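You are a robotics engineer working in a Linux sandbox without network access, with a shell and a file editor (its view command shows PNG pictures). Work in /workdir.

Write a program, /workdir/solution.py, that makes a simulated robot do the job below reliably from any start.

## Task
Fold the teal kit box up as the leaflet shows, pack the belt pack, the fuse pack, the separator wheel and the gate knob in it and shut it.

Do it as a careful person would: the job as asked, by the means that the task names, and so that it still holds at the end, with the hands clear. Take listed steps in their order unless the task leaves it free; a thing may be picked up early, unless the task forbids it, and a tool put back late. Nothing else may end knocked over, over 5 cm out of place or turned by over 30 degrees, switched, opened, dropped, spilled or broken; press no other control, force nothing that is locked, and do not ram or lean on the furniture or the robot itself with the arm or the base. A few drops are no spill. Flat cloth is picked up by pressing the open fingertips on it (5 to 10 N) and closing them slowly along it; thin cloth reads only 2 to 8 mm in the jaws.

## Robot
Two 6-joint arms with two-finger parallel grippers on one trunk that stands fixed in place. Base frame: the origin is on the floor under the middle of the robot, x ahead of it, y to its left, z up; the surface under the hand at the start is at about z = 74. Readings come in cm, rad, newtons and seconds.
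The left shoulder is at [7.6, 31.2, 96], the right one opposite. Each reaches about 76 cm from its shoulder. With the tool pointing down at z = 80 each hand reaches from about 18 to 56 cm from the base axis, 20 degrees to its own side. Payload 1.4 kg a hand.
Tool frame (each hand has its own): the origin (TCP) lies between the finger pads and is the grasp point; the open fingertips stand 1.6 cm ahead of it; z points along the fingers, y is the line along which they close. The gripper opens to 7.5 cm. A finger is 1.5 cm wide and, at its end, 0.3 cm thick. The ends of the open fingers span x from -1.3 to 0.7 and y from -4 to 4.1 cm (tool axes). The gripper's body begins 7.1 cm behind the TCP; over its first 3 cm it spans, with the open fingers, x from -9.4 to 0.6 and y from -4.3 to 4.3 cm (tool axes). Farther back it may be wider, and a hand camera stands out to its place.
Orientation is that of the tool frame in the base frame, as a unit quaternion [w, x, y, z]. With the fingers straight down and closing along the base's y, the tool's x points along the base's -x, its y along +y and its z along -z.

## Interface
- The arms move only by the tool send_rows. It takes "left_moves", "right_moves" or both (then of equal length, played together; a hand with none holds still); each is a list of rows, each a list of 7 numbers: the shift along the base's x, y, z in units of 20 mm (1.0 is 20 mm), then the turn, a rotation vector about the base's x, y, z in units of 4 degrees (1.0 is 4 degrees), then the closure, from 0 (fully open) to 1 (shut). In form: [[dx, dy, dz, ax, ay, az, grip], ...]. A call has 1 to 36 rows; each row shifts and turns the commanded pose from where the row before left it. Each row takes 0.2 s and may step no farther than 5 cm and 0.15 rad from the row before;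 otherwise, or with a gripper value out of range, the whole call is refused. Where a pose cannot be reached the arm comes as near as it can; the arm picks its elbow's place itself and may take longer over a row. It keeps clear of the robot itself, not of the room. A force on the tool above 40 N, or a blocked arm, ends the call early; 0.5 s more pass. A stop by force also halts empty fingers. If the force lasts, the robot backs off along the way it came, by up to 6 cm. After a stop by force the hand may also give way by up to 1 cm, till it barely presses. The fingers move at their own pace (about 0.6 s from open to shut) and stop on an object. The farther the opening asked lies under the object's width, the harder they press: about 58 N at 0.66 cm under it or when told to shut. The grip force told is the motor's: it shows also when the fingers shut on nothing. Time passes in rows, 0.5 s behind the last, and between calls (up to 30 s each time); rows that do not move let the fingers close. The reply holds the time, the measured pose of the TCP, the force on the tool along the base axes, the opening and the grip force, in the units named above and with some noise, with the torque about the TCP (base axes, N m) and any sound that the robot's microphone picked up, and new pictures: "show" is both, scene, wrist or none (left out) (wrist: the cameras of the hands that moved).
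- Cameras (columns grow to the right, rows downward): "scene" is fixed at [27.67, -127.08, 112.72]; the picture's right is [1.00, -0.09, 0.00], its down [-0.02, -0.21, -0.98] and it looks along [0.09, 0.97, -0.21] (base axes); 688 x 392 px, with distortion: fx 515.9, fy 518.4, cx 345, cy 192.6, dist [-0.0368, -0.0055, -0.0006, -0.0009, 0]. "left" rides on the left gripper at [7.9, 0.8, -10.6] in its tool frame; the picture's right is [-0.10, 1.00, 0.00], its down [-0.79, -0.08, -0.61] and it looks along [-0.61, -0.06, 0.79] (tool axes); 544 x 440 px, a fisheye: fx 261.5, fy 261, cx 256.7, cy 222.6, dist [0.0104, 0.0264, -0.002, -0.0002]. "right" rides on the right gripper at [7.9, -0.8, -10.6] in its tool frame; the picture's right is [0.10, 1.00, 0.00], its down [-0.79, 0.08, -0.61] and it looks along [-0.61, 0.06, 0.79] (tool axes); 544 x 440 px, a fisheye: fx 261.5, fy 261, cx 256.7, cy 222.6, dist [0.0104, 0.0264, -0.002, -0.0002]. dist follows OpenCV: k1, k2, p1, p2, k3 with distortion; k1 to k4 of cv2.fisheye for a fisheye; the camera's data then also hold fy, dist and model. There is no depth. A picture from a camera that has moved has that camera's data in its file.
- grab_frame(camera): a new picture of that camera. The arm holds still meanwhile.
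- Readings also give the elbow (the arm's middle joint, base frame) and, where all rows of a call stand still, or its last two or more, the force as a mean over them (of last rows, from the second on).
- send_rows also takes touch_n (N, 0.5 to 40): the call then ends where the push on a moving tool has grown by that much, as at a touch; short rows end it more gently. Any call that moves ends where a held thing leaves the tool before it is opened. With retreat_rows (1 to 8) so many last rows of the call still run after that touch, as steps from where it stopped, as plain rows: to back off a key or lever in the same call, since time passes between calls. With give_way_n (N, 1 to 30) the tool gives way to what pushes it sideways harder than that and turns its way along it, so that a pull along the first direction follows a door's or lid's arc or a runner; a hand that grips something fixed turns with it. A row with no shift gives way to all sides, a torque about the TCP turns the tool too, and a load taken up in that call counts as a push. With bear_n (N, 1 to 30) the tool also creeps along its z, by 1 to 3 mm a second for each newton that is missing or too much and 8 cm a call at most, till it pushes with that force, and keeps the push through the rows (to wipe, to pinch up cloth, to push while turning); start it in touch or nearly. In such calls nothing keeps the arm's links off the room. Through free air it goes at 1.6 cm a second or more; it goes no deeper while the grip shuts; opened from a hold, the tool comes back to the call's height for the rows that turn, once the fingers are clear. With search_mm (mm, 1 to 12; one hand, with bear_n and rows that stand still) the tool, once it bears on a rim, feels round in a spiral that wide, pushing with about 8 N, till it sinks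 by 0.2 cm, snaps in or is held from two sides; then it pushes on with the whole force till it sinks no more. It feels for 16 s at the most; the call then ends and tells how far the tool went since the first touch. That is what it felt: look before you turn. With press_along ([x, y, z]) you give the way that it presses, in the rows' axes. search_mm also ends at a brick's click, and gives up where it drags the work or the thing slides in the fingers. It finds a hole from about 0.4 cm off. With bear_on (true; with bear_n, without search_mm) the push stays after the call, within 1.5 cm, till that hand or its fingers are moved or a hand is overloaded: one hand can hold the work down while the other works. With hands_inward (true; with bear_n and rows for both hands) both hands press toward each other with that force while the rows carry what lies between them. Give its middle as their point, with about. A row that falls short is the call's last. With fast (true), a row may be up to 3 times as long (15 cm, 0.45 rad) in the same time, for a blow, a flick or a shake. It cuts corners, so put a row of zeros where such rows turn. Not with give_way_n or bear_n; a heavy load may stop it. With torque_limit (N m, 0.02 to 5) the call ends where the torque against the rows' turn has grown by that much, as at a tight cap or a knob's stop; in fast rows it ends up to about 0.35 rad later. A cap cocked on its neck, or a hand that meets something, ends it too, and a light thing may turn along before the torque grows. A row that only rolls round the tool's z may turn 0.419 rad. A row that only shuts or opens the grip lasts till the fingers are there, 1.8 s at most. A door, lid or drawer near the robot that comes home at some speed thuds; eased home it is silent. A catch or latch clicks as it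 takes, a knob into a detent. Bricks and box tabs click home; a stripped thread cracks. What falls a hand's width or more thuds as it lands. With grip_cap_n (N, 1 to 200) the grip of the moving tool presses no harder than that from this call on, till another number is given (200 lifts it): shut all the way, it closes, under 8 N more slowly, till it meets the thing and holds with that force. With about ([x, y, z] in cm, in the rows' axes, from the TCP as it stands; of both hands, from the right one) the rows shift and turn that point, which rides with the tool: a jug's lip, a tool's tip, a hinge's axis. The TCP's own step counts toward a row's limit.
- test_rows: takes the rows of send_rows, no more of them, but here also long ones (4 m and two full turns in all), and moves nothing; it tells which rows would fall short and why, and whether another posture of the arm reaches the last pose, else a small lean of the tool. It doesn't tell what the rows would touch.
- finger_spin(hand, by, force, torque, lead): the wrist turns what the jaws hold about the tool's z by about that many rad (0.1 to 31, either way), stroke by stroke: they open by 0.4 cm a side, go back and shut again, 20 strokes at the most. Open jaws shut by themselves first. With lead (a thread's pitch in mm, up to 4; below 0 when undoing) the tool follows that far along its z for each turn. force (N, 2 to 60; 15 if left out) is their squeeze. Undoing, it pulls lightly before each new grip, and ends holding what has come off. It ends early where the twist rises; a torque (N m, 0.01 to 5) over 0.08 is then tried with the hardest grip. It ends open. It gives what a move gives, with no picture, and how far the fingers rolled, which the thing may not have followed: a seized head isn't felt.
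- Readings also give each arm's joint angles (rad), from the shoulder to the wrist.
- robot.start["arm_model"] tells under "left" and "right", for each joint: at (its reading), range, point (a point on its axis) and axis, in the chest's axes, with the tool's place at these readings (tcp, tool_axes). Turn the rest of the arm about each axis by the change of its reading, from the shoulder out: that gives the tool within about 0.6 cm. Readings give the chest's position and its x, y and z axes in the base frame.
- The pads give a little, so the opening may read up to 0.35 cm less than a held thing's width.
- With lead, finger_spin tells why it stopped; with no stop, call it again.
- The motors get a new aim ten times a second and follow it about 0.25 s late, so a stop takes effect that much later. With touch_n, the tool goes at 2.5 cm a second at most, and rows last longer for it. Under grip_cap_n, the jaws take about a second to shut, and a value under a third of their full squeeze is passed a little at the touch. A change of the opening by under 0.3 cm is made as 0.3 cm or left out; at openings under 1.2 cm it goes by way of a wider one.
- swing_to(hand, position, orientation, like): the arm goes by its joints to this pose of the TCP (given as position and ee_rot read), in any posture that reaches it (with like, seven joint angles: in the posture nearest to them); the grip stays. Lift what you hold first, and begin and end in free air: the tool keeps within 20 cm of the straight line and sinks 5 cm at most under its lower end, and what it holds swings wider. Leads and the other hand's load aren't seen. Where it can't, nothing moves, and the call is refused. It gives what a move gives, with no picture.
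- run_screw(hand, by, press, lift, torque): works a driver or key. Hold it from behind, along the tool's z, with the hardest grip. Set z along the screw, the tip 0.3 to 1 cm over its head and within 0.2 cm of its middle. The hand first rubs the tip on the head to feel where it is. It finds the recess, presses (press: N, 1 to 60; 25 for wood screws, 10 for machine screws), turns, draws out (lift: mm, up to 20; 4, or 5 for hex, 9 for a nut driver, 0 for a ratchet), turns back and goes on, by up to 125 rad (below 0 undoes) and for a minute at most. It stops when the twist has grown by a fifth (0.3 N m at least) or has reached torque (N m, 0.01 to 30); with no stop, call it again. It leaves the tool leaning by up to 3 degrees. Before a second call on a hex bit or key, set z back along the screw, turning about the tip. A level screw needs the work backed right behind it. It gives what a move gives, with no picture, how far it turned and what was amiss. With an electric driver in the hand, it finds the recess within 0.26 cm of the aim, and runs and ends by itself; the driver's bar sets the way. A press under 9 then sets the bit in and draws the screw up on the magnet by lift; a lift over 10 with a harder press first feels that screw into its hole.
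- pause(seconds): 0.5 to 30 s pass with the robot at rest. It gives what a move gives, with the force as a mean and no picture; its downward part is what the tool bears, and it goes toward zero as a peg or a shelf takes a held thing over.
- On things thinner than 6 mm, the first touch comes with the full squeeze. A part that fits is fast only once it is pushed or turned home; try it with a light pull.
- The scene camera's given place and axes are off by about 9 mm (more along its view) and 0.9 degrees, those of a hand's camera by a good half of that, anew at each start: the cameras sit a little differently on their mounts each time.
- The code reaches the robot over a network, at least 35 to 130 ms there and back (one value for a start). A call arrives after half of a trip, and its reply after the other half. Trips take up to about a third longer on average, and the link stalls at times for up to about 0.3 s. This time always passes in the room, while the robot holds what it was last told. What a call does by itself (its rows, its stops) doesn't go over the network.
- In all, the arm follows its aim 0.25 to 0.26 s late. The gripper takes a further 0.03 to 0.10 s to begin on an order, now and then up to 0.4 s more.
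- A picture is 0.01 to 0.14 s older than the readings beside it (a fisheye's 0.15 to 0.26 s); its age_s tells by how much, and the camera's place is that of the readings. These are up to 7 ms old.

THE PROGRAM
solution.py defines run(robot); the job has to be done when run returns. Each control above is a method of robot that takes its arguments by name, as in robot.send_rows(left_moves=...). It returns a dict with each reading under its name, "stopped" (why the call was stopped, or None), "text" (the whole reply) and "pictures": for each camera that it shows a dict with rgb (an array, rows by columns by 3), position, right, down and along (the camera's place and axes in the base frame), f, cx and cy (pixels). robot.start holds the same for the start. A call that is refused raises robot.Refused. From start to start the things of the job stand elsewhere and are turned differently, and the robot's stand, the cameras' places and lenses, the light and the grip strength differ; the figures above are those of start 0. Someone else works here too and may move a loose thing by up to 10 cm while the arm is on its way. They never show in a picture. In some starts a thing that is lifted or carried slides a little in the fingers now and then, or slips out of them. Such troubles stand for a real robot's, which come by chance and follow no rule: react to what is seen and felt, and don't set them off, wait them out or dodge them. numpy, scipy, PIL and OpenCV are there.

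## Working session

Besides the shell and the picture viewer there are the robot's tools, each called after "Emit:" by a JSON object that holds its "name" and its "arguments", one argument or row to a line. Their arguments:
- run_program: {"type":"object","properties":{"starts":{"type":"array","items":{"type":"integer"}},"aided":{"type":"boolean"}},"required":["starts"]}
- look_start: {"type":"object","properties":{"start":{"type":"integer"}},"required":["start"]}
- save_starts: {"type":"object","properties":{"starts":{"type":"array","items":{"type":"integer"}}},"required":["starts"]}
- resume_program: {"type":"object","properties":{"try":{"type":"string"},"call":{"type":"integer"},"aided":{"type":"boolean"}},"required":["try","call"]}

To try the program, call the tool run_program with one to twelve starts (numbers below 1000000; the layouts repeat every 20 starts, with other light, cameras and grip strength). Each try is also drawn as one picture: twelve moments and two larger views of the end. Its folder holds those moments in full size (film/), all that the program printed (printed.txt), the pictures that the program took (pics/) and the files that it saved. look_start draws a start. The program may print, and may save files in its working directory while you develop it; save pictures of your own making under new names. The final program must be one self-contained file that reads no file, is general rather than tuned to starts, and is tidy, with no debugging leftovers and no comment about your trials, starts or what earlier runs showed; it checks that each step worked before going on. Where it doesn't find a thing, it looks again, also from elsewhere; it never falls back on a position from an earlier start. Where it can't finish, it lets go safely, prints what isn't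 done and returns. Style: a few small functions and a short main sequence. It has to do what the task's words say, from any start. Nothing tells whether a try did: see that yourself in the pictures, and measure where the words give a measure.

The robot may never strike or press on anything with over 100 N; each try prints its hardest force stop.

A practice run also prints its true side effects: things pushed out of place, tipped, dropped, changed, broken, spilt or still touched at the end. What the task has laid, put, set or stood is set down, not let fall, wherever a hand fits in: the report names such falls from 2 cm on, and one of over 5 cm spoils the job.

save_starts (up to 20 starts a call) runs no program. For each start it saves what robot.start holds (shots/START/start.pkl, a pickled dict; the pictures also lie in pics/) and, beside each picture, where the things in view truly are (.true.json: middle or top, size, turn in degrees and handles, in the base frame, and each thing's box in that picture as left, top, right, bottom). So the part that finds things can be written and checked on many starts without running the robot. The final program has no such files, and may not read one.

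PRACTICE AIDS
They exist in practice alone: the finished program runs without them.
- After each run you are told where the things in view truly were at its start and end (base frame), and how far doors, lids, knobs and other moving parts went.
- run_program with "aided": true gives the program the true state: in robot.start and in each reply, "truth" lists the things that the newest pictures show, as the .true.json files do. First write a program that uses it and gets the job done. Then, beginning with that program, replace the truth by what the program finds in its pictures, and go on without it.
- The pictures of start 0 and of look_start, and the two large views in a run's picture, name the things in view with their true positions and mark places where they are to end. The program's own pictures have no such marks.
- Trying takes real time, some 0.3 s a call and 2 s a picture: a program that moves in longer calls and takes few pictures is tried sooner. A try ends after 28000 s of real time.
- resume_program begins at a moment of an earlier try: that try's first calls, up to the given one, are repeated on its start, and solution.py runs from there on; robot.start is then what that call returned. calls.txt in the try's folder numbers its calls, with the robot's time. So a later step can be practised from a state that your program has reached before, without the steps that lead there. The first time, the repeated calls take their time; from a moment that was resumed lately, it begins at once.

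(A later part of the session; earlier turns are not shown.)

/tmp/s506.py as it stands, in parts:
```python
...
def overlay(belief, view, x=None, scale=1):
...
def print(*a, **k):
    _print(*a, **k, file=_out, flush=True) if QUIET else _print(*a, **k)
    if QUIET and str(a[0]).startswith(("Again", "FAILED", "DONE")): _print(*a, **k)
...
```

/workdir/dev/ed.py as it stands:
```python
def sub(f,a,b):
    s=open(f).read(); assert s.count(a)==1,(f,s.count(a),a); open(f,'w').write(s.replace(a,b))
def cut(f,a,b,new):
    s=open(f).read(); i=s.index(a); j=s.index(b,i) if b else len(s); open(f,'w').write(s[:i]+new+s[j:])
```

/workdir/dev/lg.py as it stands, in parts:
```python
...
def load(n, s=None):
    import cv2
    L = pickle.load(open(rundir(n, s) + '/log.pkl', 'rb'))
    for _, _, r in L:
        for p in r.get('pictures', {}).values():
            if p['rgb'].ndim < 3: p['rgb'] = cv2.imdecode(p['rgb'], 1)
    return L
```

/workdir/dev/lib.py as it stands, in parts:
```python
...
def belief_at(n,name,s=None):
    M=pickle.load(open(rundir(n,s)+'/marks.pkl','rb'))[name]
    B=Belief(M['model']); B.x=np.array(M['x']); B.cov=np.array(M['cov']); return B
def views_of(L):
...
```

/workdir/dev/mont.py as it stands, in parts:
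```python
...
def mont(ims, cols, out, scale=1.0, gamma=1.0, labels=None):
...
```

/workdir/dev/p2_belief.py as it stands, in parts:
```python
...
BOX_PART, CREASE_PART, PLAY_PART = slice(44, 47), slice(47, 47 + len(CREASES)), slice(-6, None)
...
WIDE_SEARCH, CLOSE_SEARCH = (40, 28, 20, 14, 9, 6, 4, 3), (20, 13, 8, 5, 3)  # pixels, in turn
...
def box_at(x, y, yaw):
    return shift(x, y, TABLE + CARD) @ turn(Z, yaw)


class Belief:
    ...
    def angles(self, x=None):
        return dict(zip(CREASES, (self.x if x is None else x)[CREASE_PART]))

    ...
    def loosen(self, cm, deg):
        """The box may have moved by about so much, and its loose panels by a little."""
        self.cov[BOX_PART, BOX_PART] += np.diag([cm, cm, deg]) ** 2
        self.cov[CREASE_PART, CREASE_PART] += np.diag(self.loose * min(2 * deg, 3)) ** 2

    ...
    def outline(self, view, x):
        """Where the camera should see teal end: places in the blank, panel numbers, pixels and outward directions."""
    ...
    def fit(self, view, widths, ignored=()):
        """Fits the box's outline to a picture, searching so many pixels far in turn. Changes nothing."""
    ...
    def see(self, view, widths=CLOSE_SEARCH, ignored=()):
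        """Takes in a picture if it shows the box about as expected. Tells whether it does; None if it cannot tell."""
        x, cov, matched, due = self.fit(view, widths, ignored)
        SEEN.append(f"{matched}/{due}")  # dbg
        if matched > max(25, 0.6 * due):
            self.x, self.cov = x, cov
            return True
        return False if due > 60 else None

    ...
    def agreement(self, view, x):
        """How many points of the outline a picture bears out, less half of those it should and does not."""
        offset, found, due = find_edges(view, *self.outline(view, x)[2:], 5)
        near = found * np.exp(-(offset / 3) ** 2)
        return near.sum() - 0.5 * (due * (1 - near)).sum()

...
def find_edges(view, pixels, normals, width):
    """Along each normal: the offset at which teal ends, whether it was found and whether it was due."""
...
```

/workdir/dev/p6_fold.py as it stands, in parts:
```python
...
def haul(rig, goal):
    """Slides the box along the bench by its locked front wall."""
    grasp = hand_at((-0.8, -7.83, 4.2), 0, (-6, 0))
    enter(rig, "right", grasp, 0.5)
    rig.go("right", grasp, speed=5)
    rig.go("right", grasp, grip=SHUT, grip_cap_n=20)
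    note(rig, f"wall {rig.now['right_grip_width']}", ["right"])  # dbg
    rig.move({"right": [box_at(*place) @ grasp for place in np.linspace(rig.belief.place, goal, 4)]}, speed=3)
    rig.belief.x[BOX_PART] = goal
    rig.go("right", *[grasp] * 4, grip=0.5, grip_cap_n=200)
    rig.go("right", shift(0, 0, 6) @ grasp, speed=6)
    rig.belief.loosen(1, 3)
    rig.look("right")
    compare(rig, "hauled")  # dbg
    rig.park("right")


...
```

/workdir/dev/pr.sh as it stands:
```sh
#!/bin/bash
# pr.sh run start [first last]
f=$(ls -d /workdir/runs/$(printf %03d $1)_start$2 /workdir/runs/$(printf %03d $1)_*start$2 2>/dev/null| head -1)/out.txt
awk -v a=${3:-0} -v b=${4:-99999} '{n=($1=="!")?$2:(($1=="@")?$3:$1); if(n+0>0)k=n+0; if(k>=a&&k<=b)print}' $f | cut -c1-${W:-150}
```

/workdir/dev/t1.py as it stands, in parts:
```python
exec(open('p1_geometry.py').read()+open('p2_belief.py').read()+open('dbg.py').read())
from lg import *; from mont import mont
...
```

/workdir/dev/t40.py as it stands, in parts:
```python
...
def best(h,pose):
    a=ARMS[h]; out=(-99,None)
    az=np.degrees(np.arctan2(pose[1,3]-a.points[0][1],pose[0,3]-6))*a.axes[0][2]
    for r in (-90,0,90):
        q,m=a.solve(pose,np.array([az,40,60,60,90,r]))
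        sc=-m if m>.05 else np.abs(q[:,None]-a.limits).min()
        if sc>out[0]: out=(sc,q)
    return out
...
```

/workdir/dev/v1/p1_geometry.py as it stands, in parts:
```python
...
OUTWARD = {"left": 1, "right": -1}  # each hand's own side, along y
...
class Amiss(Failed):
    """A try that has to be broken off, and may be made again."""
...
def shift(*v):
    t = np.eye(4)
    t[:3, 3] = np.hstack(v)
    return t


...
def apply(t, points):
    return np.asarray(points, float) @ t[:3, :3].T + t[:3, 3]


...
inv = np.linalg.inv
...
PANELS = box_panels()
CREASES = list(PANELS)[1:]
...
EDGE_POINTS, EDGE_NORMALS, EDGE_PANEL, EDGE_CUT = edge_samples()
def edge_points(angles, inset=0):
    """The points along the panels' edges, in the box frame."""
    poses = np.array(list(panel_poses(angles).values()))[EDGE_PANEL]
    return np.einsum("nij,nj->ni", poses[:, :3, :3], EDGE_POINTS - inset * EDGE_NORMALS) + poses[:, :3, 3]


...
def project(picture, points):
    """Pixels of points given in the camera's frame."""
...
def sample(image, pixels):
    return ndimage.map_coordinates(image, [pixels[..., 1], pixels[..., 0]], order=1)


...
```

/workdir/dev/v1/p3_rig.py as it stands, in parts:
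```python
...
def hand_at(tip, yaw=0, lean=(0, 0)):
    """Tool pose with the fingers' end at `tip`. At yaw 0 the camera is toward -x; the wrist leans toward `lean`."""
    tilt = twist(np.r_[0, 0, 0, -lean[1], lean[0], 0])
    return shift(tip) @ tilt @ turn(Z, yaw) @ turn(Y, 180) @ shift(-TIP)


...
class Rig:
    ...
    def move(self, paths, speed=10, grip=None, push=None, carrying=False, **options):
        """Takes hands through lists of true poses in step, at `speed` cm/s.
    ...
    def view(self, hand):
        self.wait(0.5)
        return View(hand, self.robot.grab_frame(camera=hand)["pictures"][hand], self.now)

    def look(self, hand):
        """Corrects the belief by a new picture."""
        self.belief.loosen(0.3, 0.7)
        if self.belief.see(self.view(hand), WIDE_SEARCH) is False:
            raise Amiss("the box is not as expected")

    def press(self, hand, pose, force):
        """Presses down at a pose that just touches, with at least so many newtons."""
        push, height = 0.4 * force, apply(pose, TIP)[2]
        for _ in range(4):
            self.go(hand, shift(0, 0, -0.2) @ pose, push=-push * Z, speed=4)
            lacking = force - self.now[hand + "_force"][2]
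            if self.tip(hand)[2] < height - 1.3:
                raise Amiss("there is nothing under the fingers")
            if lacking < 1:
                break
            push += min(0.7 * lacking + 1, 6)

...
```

```bash
cd /workdir/dev && cat lg.py mont.py && cat > t45.py <<'EOF'
exec(open('lib.py').read())
L=load(78,24) if 'load' in globals() else None
EOF
grep -n "def " lg.py; W=200 ./pr.sh 78 24 0 256
```

```text
import pickle, glob, sys
def rundir(n, s=None):
    g = sorted(glob.glob('/workdir/runs/%03d_*' % int(n)))
    return g[0] if s is None else [x for x in g if ('start%d_' % s) in x + '_'][0]
def load(n, s=None):
    import cv2
    L = pickle.load(open(rundir(n, s) + '/log.pkl', 'rb'))
    for _, _, r in L:
        for p in r.get('pictures', {}).values():
            if p['rgb'].ndim < 3: p['rgb'] = cv2.imdecode(p['rgb'], 1)
    return L
import sys, cv2, numpy as np
def mont(ims, cols, out, scale=1.0, gamma=1.0, labels=None):
    ims=[cv2.imread(i) if isinstance(i,str) else i for i in ims]
    H=max(i.shape[0] for i in ims); W=max(i.shape[1] for i in ims)
    o=[]
    for k,i in enumerate(ims):
        c=np.zeros((H,W,3),np.uint8); c[:i.shape[0],:i.shape[1]]=i
        c=(255*(c/255.)**gamma).astype(np.uint8)
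        c=cv2.resize(c,None,fx=scale,fy=scale,interpolation=cv2.INTER_CUBIC if scale>1 else cv2.INTER_AREA)
        if labels: cv2.putText(c,str(labels[k]),(4,16),0,0.5,(0,0,0),3); cv2.putText(c,str(labels[k]),(4,16),0,0.5,(0,255,255),1)
        o.append(c)
    while len(o)%cols: o.append(o[0]*0)
    cv2.imwrite(out,np.vstack([np.hstack(o[r:r+cols]) for r in range(0,len(o),cols)]))
2:def rundir(n, s=None):
5:def load(n, s=None):
edge 14.0 leaflet 54.0 far 36.0 near 39.5 {'fuse': array([31.8 , 26.24, 82.87]), 'belt': array([ 59.98,  21.75, 109.65]), 'sepa': array([ 61.38, -35.38, 180.  ]), 'gate': array([ 21.88, -47.25,  90.  
 32 survey   t 38 box (32.6 -14 -14.5) true (33.3 -13.9 -15) |  | 170/168 272/267 224/225
@ survey 32
 35 things gate d0.3 (21.9 -47.0 90) (-0.7 0.1)
 44 things gate d0.4 (37.2 -47.6 135) (-0.6 -0.1)
 48 things sepa d1.8 (61.1 -35.4 45) (-0.6 0)
 58 things sepa d0.4 (51.1 -37.2 90) (-0.4 0)
 62 things belt d1.4 (60.2 21.9 110) (-0.2 -0.4) fuse d0.4 (31.8 26.2 82) (-0.6 -0.1)
 73 things fuse d0.4 (37.6 36.8 99) (-0.6 -0.3)
 77 things belt d0.8 (59.8 21.8 108) (-0.6 -0.5)
 86 things fuse d0.6 (37.3 36.8 99) (-0.9 -0.3) belt d0.4 (51.5 36.9 127) (-0.5 -0.3)
102 dragged  t 137 box (36.3 -11.4 -0.2) true (36.8 -11.3 0) |  | 229/240 261/260 268/281
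117 down       r (16 -1.2 -0.1) off (-0.2 -0.2 0.3) F (2 0 14)
122 slid -0    r (15.1 -0.9 0) off (0 0.1 0.4) F (3 -2 4)
124 edge       r (15 -1 0.9) off (-0.1 0 -0.2) F (10 1 -2)
126 lifted     r (12.9 -1 4.5) off (-0.3 0 0.1) F (13 0 5)
131 over       r (8.5 -1 3.7) off (0.4 0 0.2) F (-3 -2 1) | fasi=115 (37.1 -11.4 -1 0)
141 down 6     r (6.8 -1.1 2) off (0.6 -0.1 0.4) F (3 0 18) | fafrea=-35 fasi=149 fabaea=-35 (37.1 -11.4 -1 0)
143 bent       r (6.7 -1.1 1.6) off (0.4 -0.1 0) F (0 1 10) | fafrea=-66 fasi=157 fabaea=-66 (37.1 -11.4 -1 0)
150 seen     t 213 box (36.9 -11.3 -0.6) true (37.2 -11.1 -1) | fasi 93/93 fafrea -35/-35 fabaea -35/-35 | 148/148 101/109 185/195
@ far_side 151
166 dragged  t 234 box (39.9 -11.6 0.9) true (40.3 -11.5 1) |  | 284/309 281/282 286/316
181 down       l (-16.7 1.7 -0.1) off (-0.6 0.7 0.3) F (-1 3 13)
187 slid 3     l (-14.9 1.4 0.1) off (0.3 0.4 0.5) F (-8 4 4)
189 edge       l (-14.7 1.4 0.7) off (0.4 0.4 -0.4) F (-10 2 -5)
191 lifted     l (-13 1.5 4.2) off (-0.1 0.5 -0.2) F (-12 3 2)
196 over       l (-9.3 1.2 3.4) off (-1.3 0.2 -0.1) F (-5 0 3) | fafrea=-35 nesi=96 fasi=93 fabaea=-35 (40.3 -11.4 1 0)
198 over       l (-8.8 1.1 3.4) off (-0.7 0.2 -0.1) F (-5 -2 0) | nesi=105 (40.3 -11.4 1 0)
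200 over       l (-8.2 1.2 3.5) off (-0.1 0.2 0) F (-6 2 0) | nesi=116 (40.3 -11.4 1 0)
207 down 0     l (-6.5 1.1 2.2) off (-0.1 0.1 0.2) F (-6 5 15) | nebaea=-26 nefrea=-26 nesi=146 (40.3 -11.4 1 0)
209 bent       l (-6.5 1.1 2.1) off (-0.1 0.1 0.2) F (-4 2 13) | nebaea=-31 nefrea=-31 (40.3 -11.4 1 0)
216 seen     t 311 box (39.1 -12 -0.5) true (39.4 -11.9 0) | nesi 87/87 nefrea -14/-14 nebaea -14/-14 | 133/124 195/219 383/367
@ near_side 217
228 ear        l (-9 3.6 0.7) off (-0.5 0.3 -0.3) F (6 -2 -2) | nebaea=172 nefrea=-14 nesi=82 (39.3 -11.9 0 0)
235 seen     t 352 box (38.9 -11.8 0) true (39.3 -11.9 0) | nesi 81/81 nebaea 89/88 | 360/368 401/333 429/361
@ near_back_ear 236
248 ear        r (-9.1 -3.4 1) off (-0.5 -0.1 0) F (5 -1 -1) | nebaea=89 nefrea=172 nesi=79 (39.3 -11.9 0 0)
255 seen     t 396 box (38.9 -11.8 -0.2) true (39.3 -11.8 0) | nefrea 89/89 | 301/278 275/337 297/358
@ near_front_ear 256
```

```bash
cd /workdir/dev && cat > t45.py <<'EOF'
exec(open('lib.py').read())
L=load(78,24); V=views_of(L)
B=belief_at(78,'far_back_ear',24)
sel=[v for v in V if 292<v.i<=307]
ims=[]
for v in sel:
    print(v.i,v.hand)
    ims.append(overlay(B,v))
    B.loosen(.3,.7); x,cov,m,d=B.fit(v,WIDE_SEARCH); print(m,d,(x-B.x)[44:47].round(1),{k:round(a) for k,a in B.angles(x).items() if abs(a)>1})
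    ims.append(overlay(B,v,x))
mont(ims,2,'/tmp/a.png')
EOF
python3 t45.py
```

```text
295 left
310 323 [-0.   0.  -0.1] {'near side': 79, 'near front ear': 89, 'near back ear': 87, 'far side': 82, 'far front ear': -36, 'far back ear': 89}
301 right
117 120 [ 0.2 -0.2 -0.5] {'near side': 79, 'near front ear': 89, 'near back ear': 88, 'far side': 82, 'far front ear': -35, 'far back ear': 89}
306 right
171 180 [ 0.   0.  -0.2] {'near side': 79, 'near front ear': 89, 'near back ear': 88, 'far side': 82, 'far front ear': -35, 'far back ear': 89}
```

View /tmp/a.png

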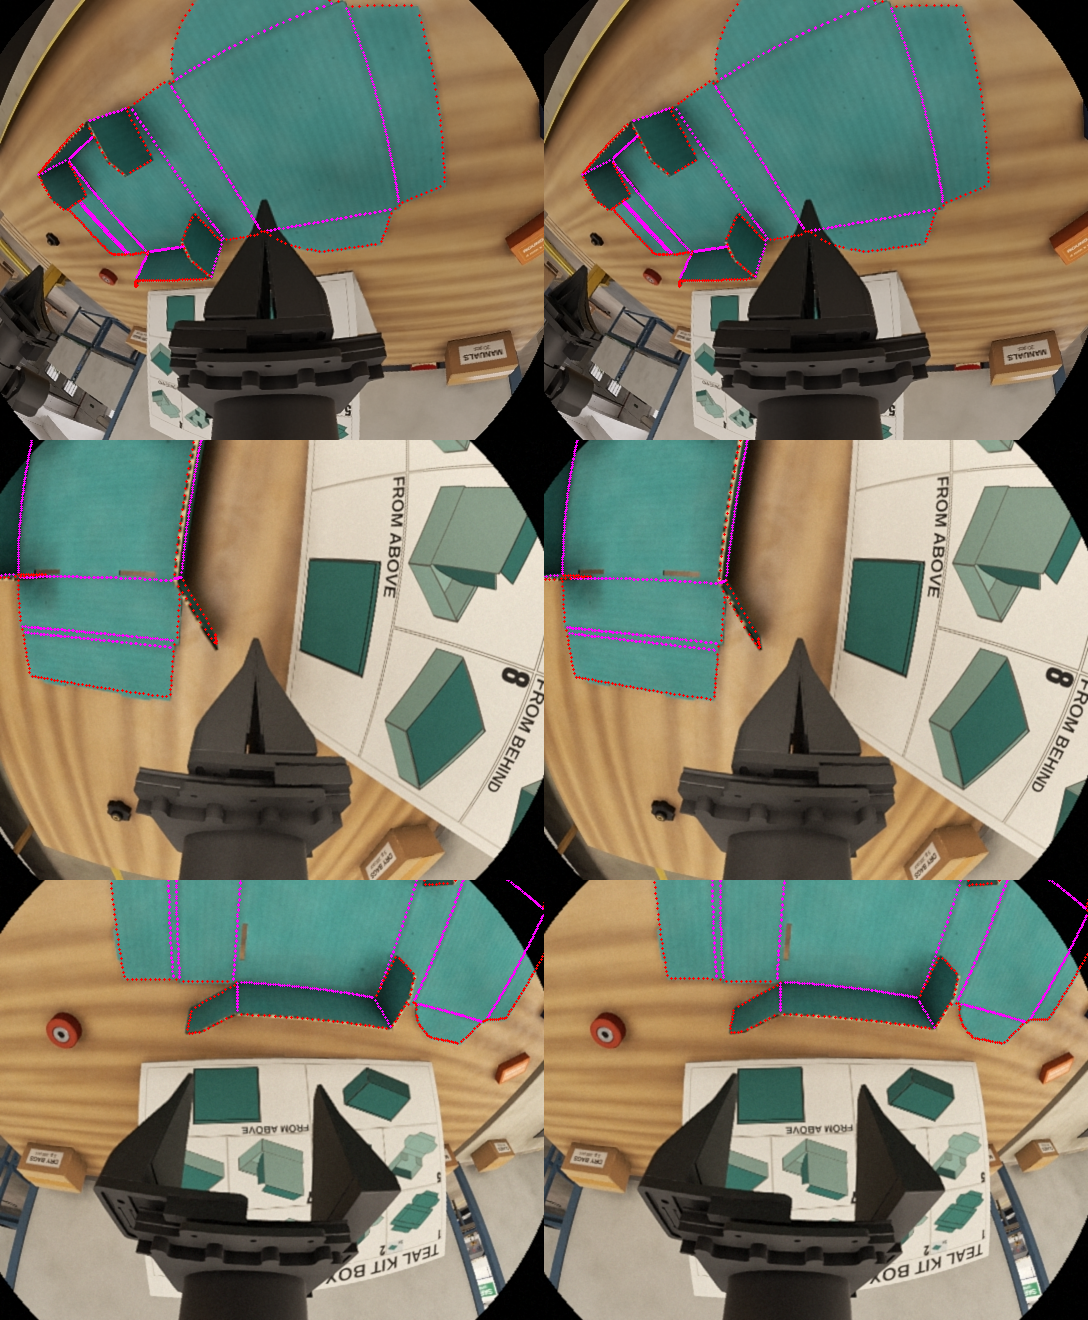

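```bash
cd /workdir/dev && cat > t45.py <<'EOF'
exec(open('lib.py').read())
L=load(78,24); V=views_of(L)
B=belief_at(78,'far_back_ear',24)
sel=[v for v in V if 292<v.i<=302]
ims=[]
for v in sel:
    B.loosen(.3,.7); x,cov,m,d=B.fit(v,WIDE_SEARCH); print(m,d,(x-B.x)[44:47].round(1),{k:round(a,1) for k,a in B.angles(x).items() if abs(a)>1})
    if v.hand=='right':
        flat,panel,pix,nor=B.outline(v,x); off,found,due=find_edges(v,pix,nor,3)
        for i,n in enumerate(PANELS):
            k=panel==i
            if k.any(): print(n,k.sum(),'due',due[k].sum(),'found',found[k].sum(),'ok',(found&(abs(off)<1.2))[k].sum())
        im=cv2.resize(v.picture['rgb'][...,::-1],None,fx=3,fy=3,interpolation=cv2.INTER_CUBIC)
        for p,n,f,du,o in zip(pix,nor,found,due,off):
            c=(0,255,0) if f and abs(o)<1.2 else (0,0,255) if du else (255,0,0)
            cv2.line(im,tuple(np.int32(p*3+1)),tuple(np.int32((p+2*n)*3+1)),c,1)
        cv2.imwrite('/tmp/a.png',im[:850,:900])
    B.see(v,WIDE_SEARCH)
EOF
python3 t45.py
```

```text
310 323 [-0.   0.  -0.1] {'near side': np.float64(79.1), 'near front ear': np.float64(89.0), 'near back ear': np.float64(87.5), 'far side': np.float64(82.2), 'far front ear': np.float64(-35.9), 'far back ear': np.float64(88.8)}
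117 120 [ 0.2 -0.2 -0.4] {'near side': np.float64(79.1), 'near front ear': np.float64(88.8), 'near back ear': np.float64(87.5), 'far side': np.float64(82.2), 'far front ear': np.float64(-34.7), 'far back ear': np.float64(88.8)}
floor 32 due 0 found 0 ok 0
front 18 due 18 found 18 ok 10
rim 2 due 2 found 2 ok 2
inner 56 due 56 found 56 ok 42
back 14 due 0 found 0 ok 0
lid 7 due 0 found 0 ok 0
flap 47 due 0 found 0 ok 0
near side 33 due 0 found 0 ok 0
near wing 34 due 0 found 0 ok 0
near front ear 24 due 2 found 4 ok 4
near back ear 25 due 0 found 0 ok 0
far side 94 due 38 found 42 ok 42
far wing 34 due 0 found 0 ok 0
far front ear 24 due 4 found 17 ok 16
far back ear 26 due 0 found 0 ok 0
```

View /tmp/a.png

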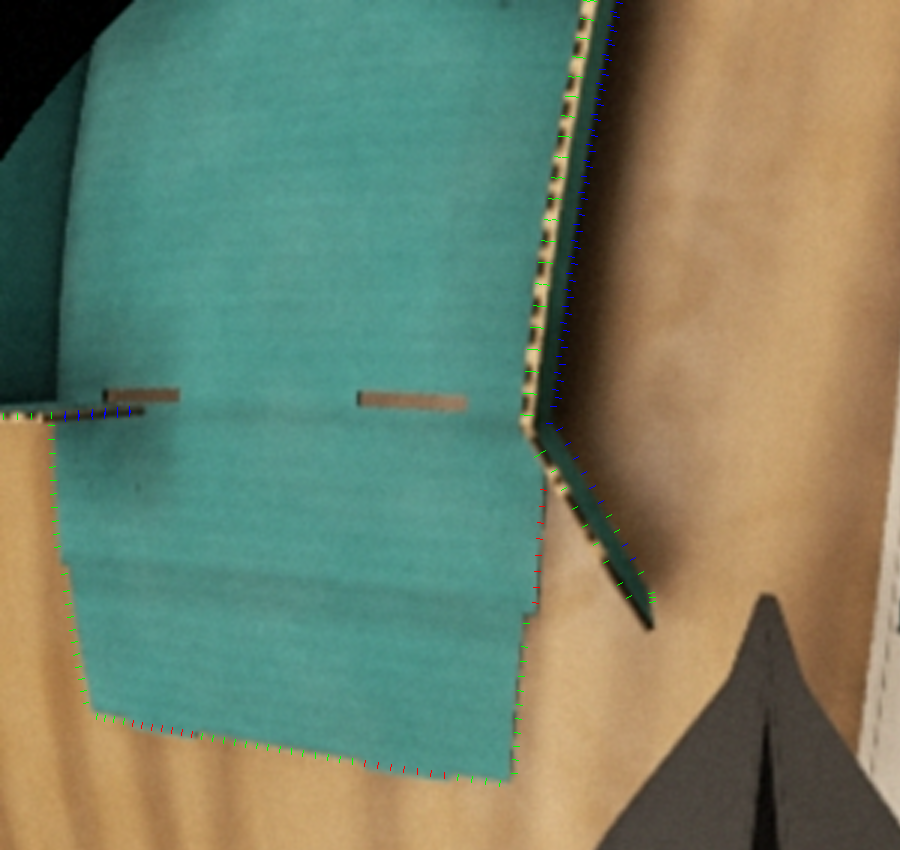

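```bash
cd /workdir/dev && sed -i "s/B.cov=np.array(M\['cov'\]); return B/B.cov=np.array(M['cov']); B.loose=np.array(M['loose']); return B/" lib.py && python3 t45.py
```

```text
310 323 [-0.   0.1 -0.1] {'near side': np.float64(79.0), 'near front ear': np.float64(89.1), 'near back ear': np.float64(87.4), 'far side': np.float64(82.4), 'far front ear': np.float64(-35.9), 'far back ear': np.float64(88.8)}
80 153 [-0.6 -0.2  1.7] {'near side': np.float64(79.2), 'near front ear': np.float64(91.2), 'near back ear': np.float64(87.5), 'far side': np.float64(76.4), 'far front ear': np.float64(-35.9), 'far back ear': np.float64(88.6)}
floor 32 due 25 found 27 ok 11
front 20 due 19 found 18 ok 11
rim 2 due 2 found 2 ok 1
inner 56 due 56 found 56 ok 40
back 14 due 0 found 0 ok 0
lid 7 due 0 found 0 ok 0
flap 47 due 0 found 0 ok 0
near side 40 due 3 found 4 ok 0
near wing 34 due 0 found 0 ok 0
near front ear 26 due 7 found 5 ok 3
near back ear 25 due 0 found 0 ok 0
far side 79 due 41 found 40 ok 14
far wing 34 due 0 found 0 ok 0
far front ear 1 due 0 found 0 ok 0
far back ear 31 due 0 found 0 ok 0
```

View /tmp/a.png

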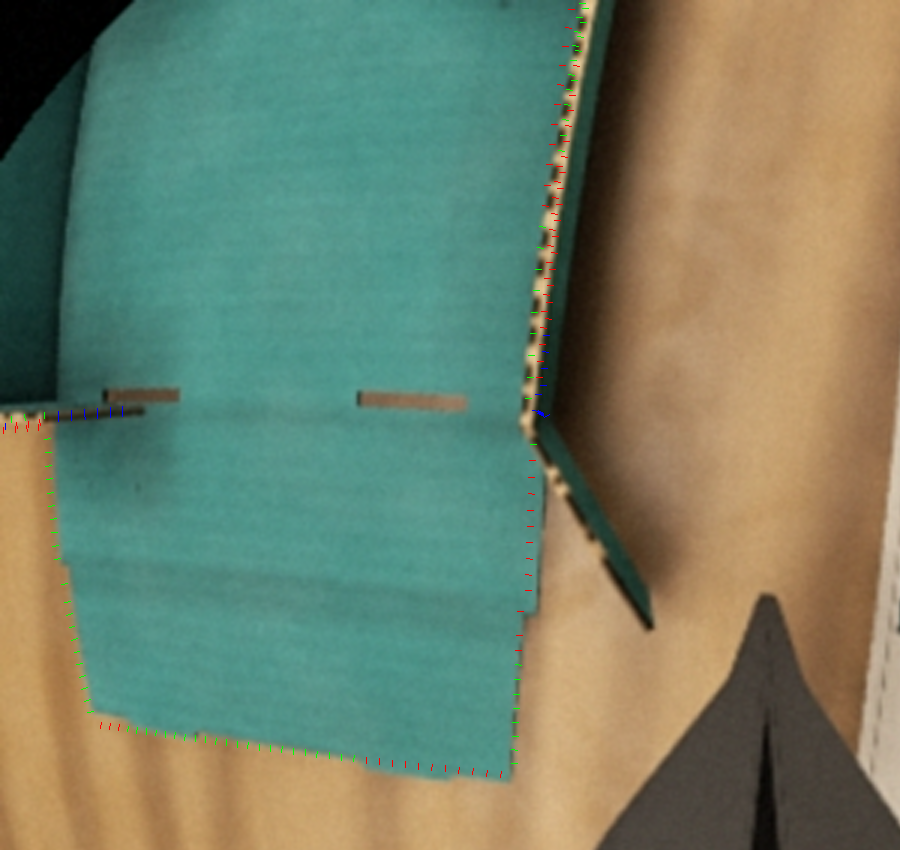

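```bash
cd /workdir/dev && python3 - <<'EOF'
from ed import *
f='p2_belief.py'
sub(f,'''        x, cov, matched, due = self.fit(view, widths, ignored)
''','''        fits = []
        for narrower in range(0, len(widths) - 2, 2):  # a wide search may catch on a wrong edge
            fits.append(self.fit(view, widths[narrower:], ignored))
            x, cov, matched, due = max(fits, key=lambda fit: 3 * fit[2] - fit[3])
            if matched > 0.8 * due:
                break
''')
f='p3_rig.py'
cut(f,'    def look(self, hand):','    def press(self','''    def look(self, hand):
        """Corrects the belief by a new picture, or else by one from a little higher."""
        self.belief.loosen(0.3, 0.7)
        if self.belief.see(self.view(hand), WIDE_SEARCH) is False:
            self.move({hand: [shift(-1.5, 1.5 * OUTWARD[hand], 3) @ self.goal[hand]]})
            if self.belief.see(self.view(hand), WIDE_SEARCH) is False:
                raise Amiss("the box is not as expected")

''')
EOF
cat > t46.py <<'EOF'
exec(open('lib.py').read())
L=load(78,42); V=views_of(L)
ims=[]
for m,i in (('far_wing',489),('near_wing',520)):
    B=belief_at(78,m,42); v=[v for v in V if v.i==i][0]
    ims.append(overlay(B,v,scale=1.4))
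    for w in 'near wing','far wing':
        k=CREASE_PART.start+CREASES.index(w); out=[]
        for a in range(-12,130,12):
            x=B.x.copy(); x[k]=a; out.append(round(B.agreement(v,x)))
        print(m,w,out)
for i in (526,529,530,531,532,533,534):
    for v in V:
        if v.i==i: print(i,v.hand)
ims+= [cv2.resize(v.picture['rgb'][...,::-1],None,fx=1.4,fy=1.4) for v in V if 521<v.i<532][:2]
mont(ims,2,'/tmp/a.png')
EOF
python3 t46.py
```

```text
far_wing near wing [177, 177, 177, 177, 177, 177, 177, 177, 177, 178, 173, 171]
far_wing far wing [168, 144, 137, 135, 134, 134, 135, 138, 149, 172, 139, 133]
near_wing near wing [176, 176, 176, 176, 176, 176, 176, 176, 176, 176, 172, 170]
near_wing far wing [166, 143, 136, 134, 133, 133, 134, 137, 149, 171, 138, 133]
531 left
533 left
```

View /tmp/a.png

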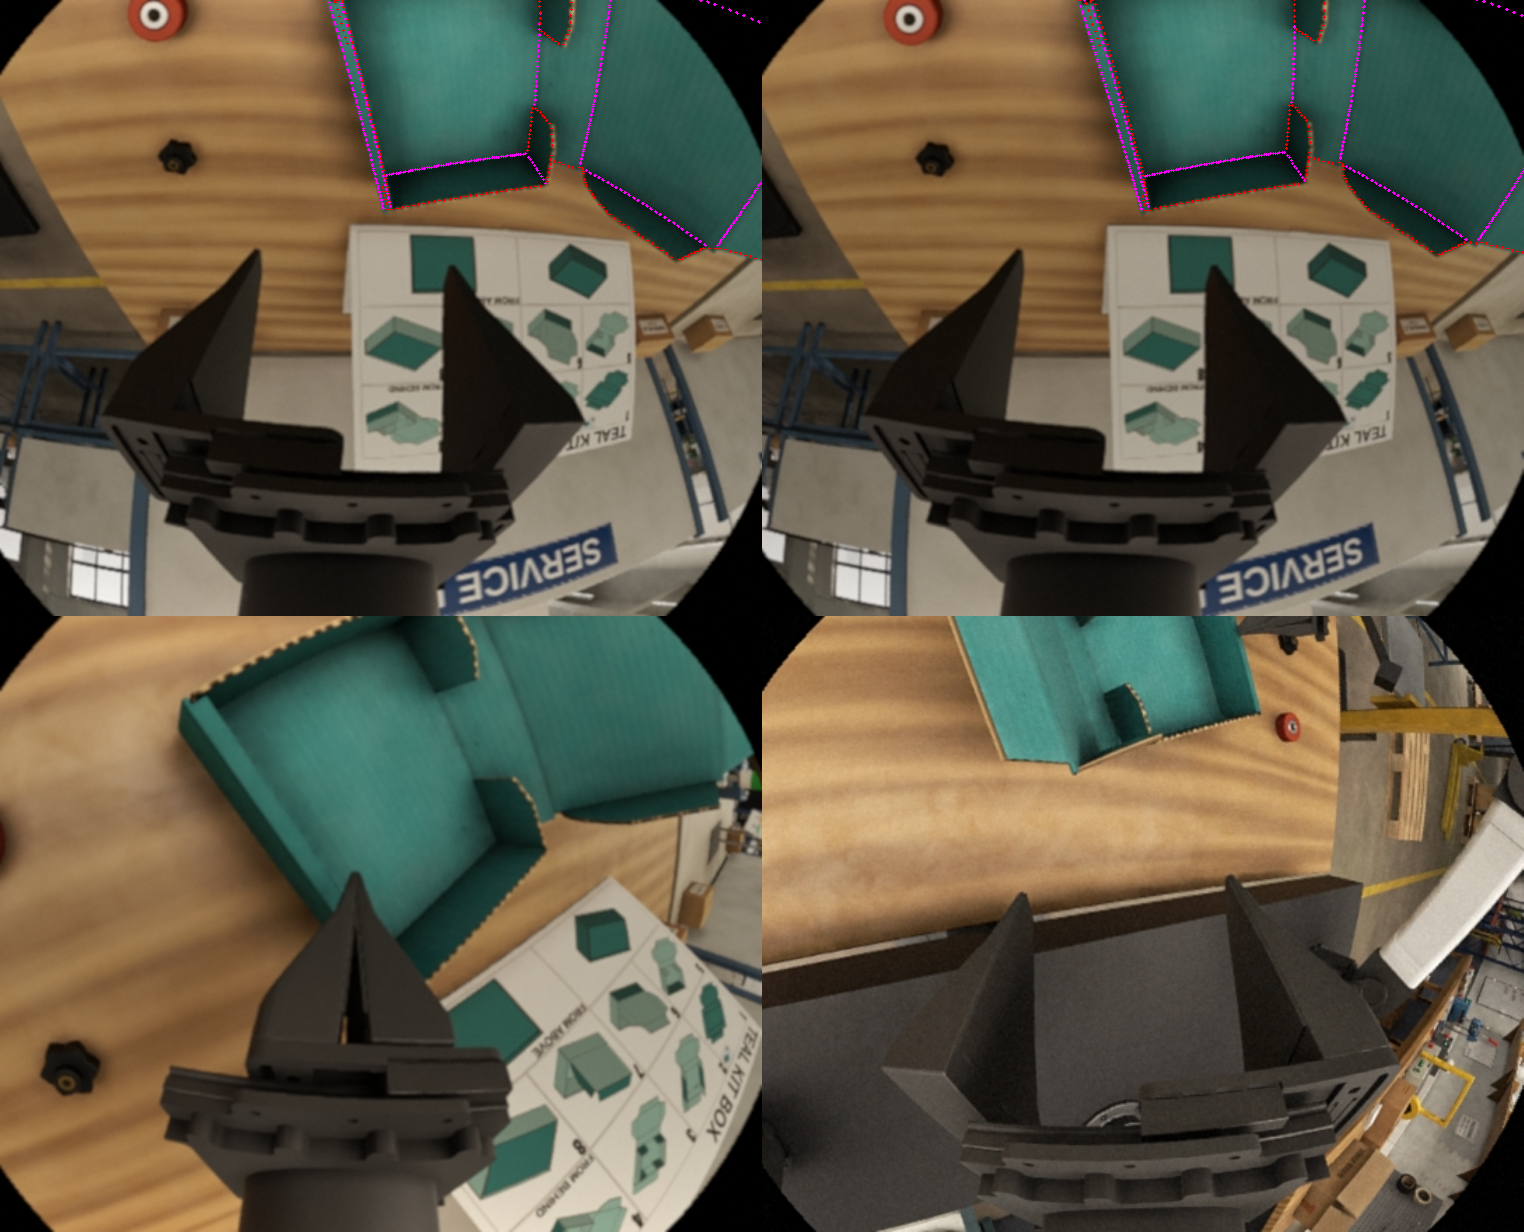

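```bash
cd /workdir/dev && cat > t47.py <<'EOF'
exec(open('t40.py').read().split("import sys")[0])
L=load(78,42); V=views_of(L); v=[v for v in V if v.i==520][0]
mount=inv(v.tool)@v.camera; pic=v.picture
dark=np.max([w.value for w in V if w.hand=='right' and w.now['right_grip_width']>7.3],0)
mask=(dark>110).astype(np.uint8); mask=cv2.erode(cv2.morphologyEx(mask,cv2.MORPH_OPEN,np.ones((5,5))),np.ones((3,3)),borderValue=0)
cv2.imwrite('/tmp/mask.png',mask*255); room=ndimage.distance_transform_edt(np.pad(mask,1))[1:-1,1:-1]
names=list(PANELS)
def pts(sel,**a):
    A={c:90 for c in CREASES}; A.update(back=39,lid=16,flap=-10); A.update({k.replace('_',' '):x for k,x in a.items()})
    return edge_points(A)[np.isin(EDGE_PANEL,[names.index(n) for n in sel])]
W=np.vstack([pts(['near wing','far wing'],near_wing=a,far_wing=a) for a in (0,94)]); F=pts(['floor','front','near side','far side']); T=pts(['flap'])
res=[]
for u,vv,z,yaw,lx,ly in itertools.product((-4,0,4),(-2,2,6,10),(20,24,28,32),(45,60,75,90),(-30,-20,-10),(-10,-20,-30,-40)):
    P=hand_at((u,vv,z),yaw,(lx,ly)); C=P@mount; eye=C[:3,3]
    n=(eye[1]-12.4)*-0.82+(eye[2]-3.5)*0.57
    r=[sample(room,project(pic,apply(inv(C),p))) for p in (W,F,T)]
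    if r[0].min()<8 or n<24 or abs(eye[0])>12: continue
    ms=[]
    for place in (42,-13,22),(40,-12,18):
        m,q=best('right',box_at(*place)@P); ms.append(m)
    if min(ms)<8: continue
    res.append((round((r[1]>5).mean(),2),round(r[0].min()),round((r[2]>5).mean(),2),round(min(ms)),(u,vv,z),yaw,(lx,ly),eye.round(),round(n),q.round()))
for r in sorted(res,key=lambda r:-(r[0]*40+min(r[1],25)+r[2]*20+min(r[3],20)-abs(r[7][0])*2))[:20]: print(*r)
EOF
python3 t47.py
```

```text
0.51 25 0.54 25 (4, -2, 32) 90 (-30, -30) [ -0. -15.  38.] 42 [ 18.   4.  86.  56.  62. -81.]
0.35 49 0.86 24 (4, -2, 32) 90 (-30, -40) [  0. -16.  35.] 41 [ 13.   5.  88.  55.  49. -83.]
0.38 40 0.73 29 (4, 2, 32) 90 (-30, -30) [ -0. -11.  38.] 38 [ 25.   4.  87.  53.  65. -75.]
0.38 46 0.7 21 (4, -2, 24) 75 (-20, -40) [ -0. -15.  27.] 36 [ 13.  16.  88.  56.  49. -73.]
0.23 46 0.98 30 (4, 2, 32) 90 (-30, -40) [  0. -12.  35.] 38 [ 20.   3.  91.  49.  53. -76.]
0.46 25 0.51 30 (4, -2, 20) 75 (-20, -40) [ -0. -15.  23.] 34 [ 13.  17.  96.  48.  49. -73.]
0.39 28 0.85 23 (4, -2, 32) 75 (-30, -30) [ -2. -14.  37.] 41 [ 17.   7.  82.  58.  61. -67.]
0.4 27 0.62 25 (4, -2, 28) 90 (-30, -40) [  0. -16.  31.] 39 [ 13.   4.  99.  46.  49. -83.]
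0.83 21 0.3 15 (4, -2, 20) 60 (-10, -10) [ -1. -11.  30.] 34 [ 26.  29.  73.  67.  81. -52.]
0.44 39 0.62 24 (4, 10, 32) 90 (-30, -10) [-1.  0. 41.] 32 [ 47.  16.  70.  62.  96. -62.]
0.3 39 0.88 32 (4, -2, 28) 75 (-30, -40) [ -1. -15.  31.] 38 [ 12.   6.  95.  47.  49. -68.]
0.49 27 0.49 24 (4, -2, 24) 75 (-20, -30) [ -1. -14.  30.] 37 [ 17.  15.  87.  57.  60. -70.]
0.26 55 0.85 32 (4, 6, 32) 90 (-30, -30) [-0. -7. 38.] 35 [ 32.   5.  86.  51.  70. -69.]
0.23 48 1.0 22 (4, -2, 32) 75 (-30, -40) [ -1. -15.  35.] 40 [ 12.   7.  84.  57.  49. -68.]
0.63 31 0.38 16 (4, 2, 20) 60 (-10, -10) [-1. -7. 30.] 31 [ 31.  30.  70.  67.  83. -46.]
0.41 37 0.62 29 (4, 6, 32) 90 (-30, -20) [-1. -5. 40.] 35 [ 37.   8.  81.  56.  81. -68.]
0.68 26 0.37 14 (4, -2, 20) 60 (-10, -20) [ -1. -13.  28.] 35 [ 21.  28.  74.  66.  71. -55.]
0.28 40 0.75 33 (4, 2, 28) 90 (-30, -40) [  0. -12.  31.] 36 [ 20.   2. 101.  40.  53. -76.]
0.26 55 0.78 28 (4, 2, 24) 75 (-20, -40) [ -0. -11.  27.] 33 [ 19.  14.  91.  51.  51. -66.]
0.29 52 0.81 29 (4, 10, 32) 90 (-30, -20) [-1. -1. 40.] 32 [ 43.  11.  77.  56.  85. -63.]
```

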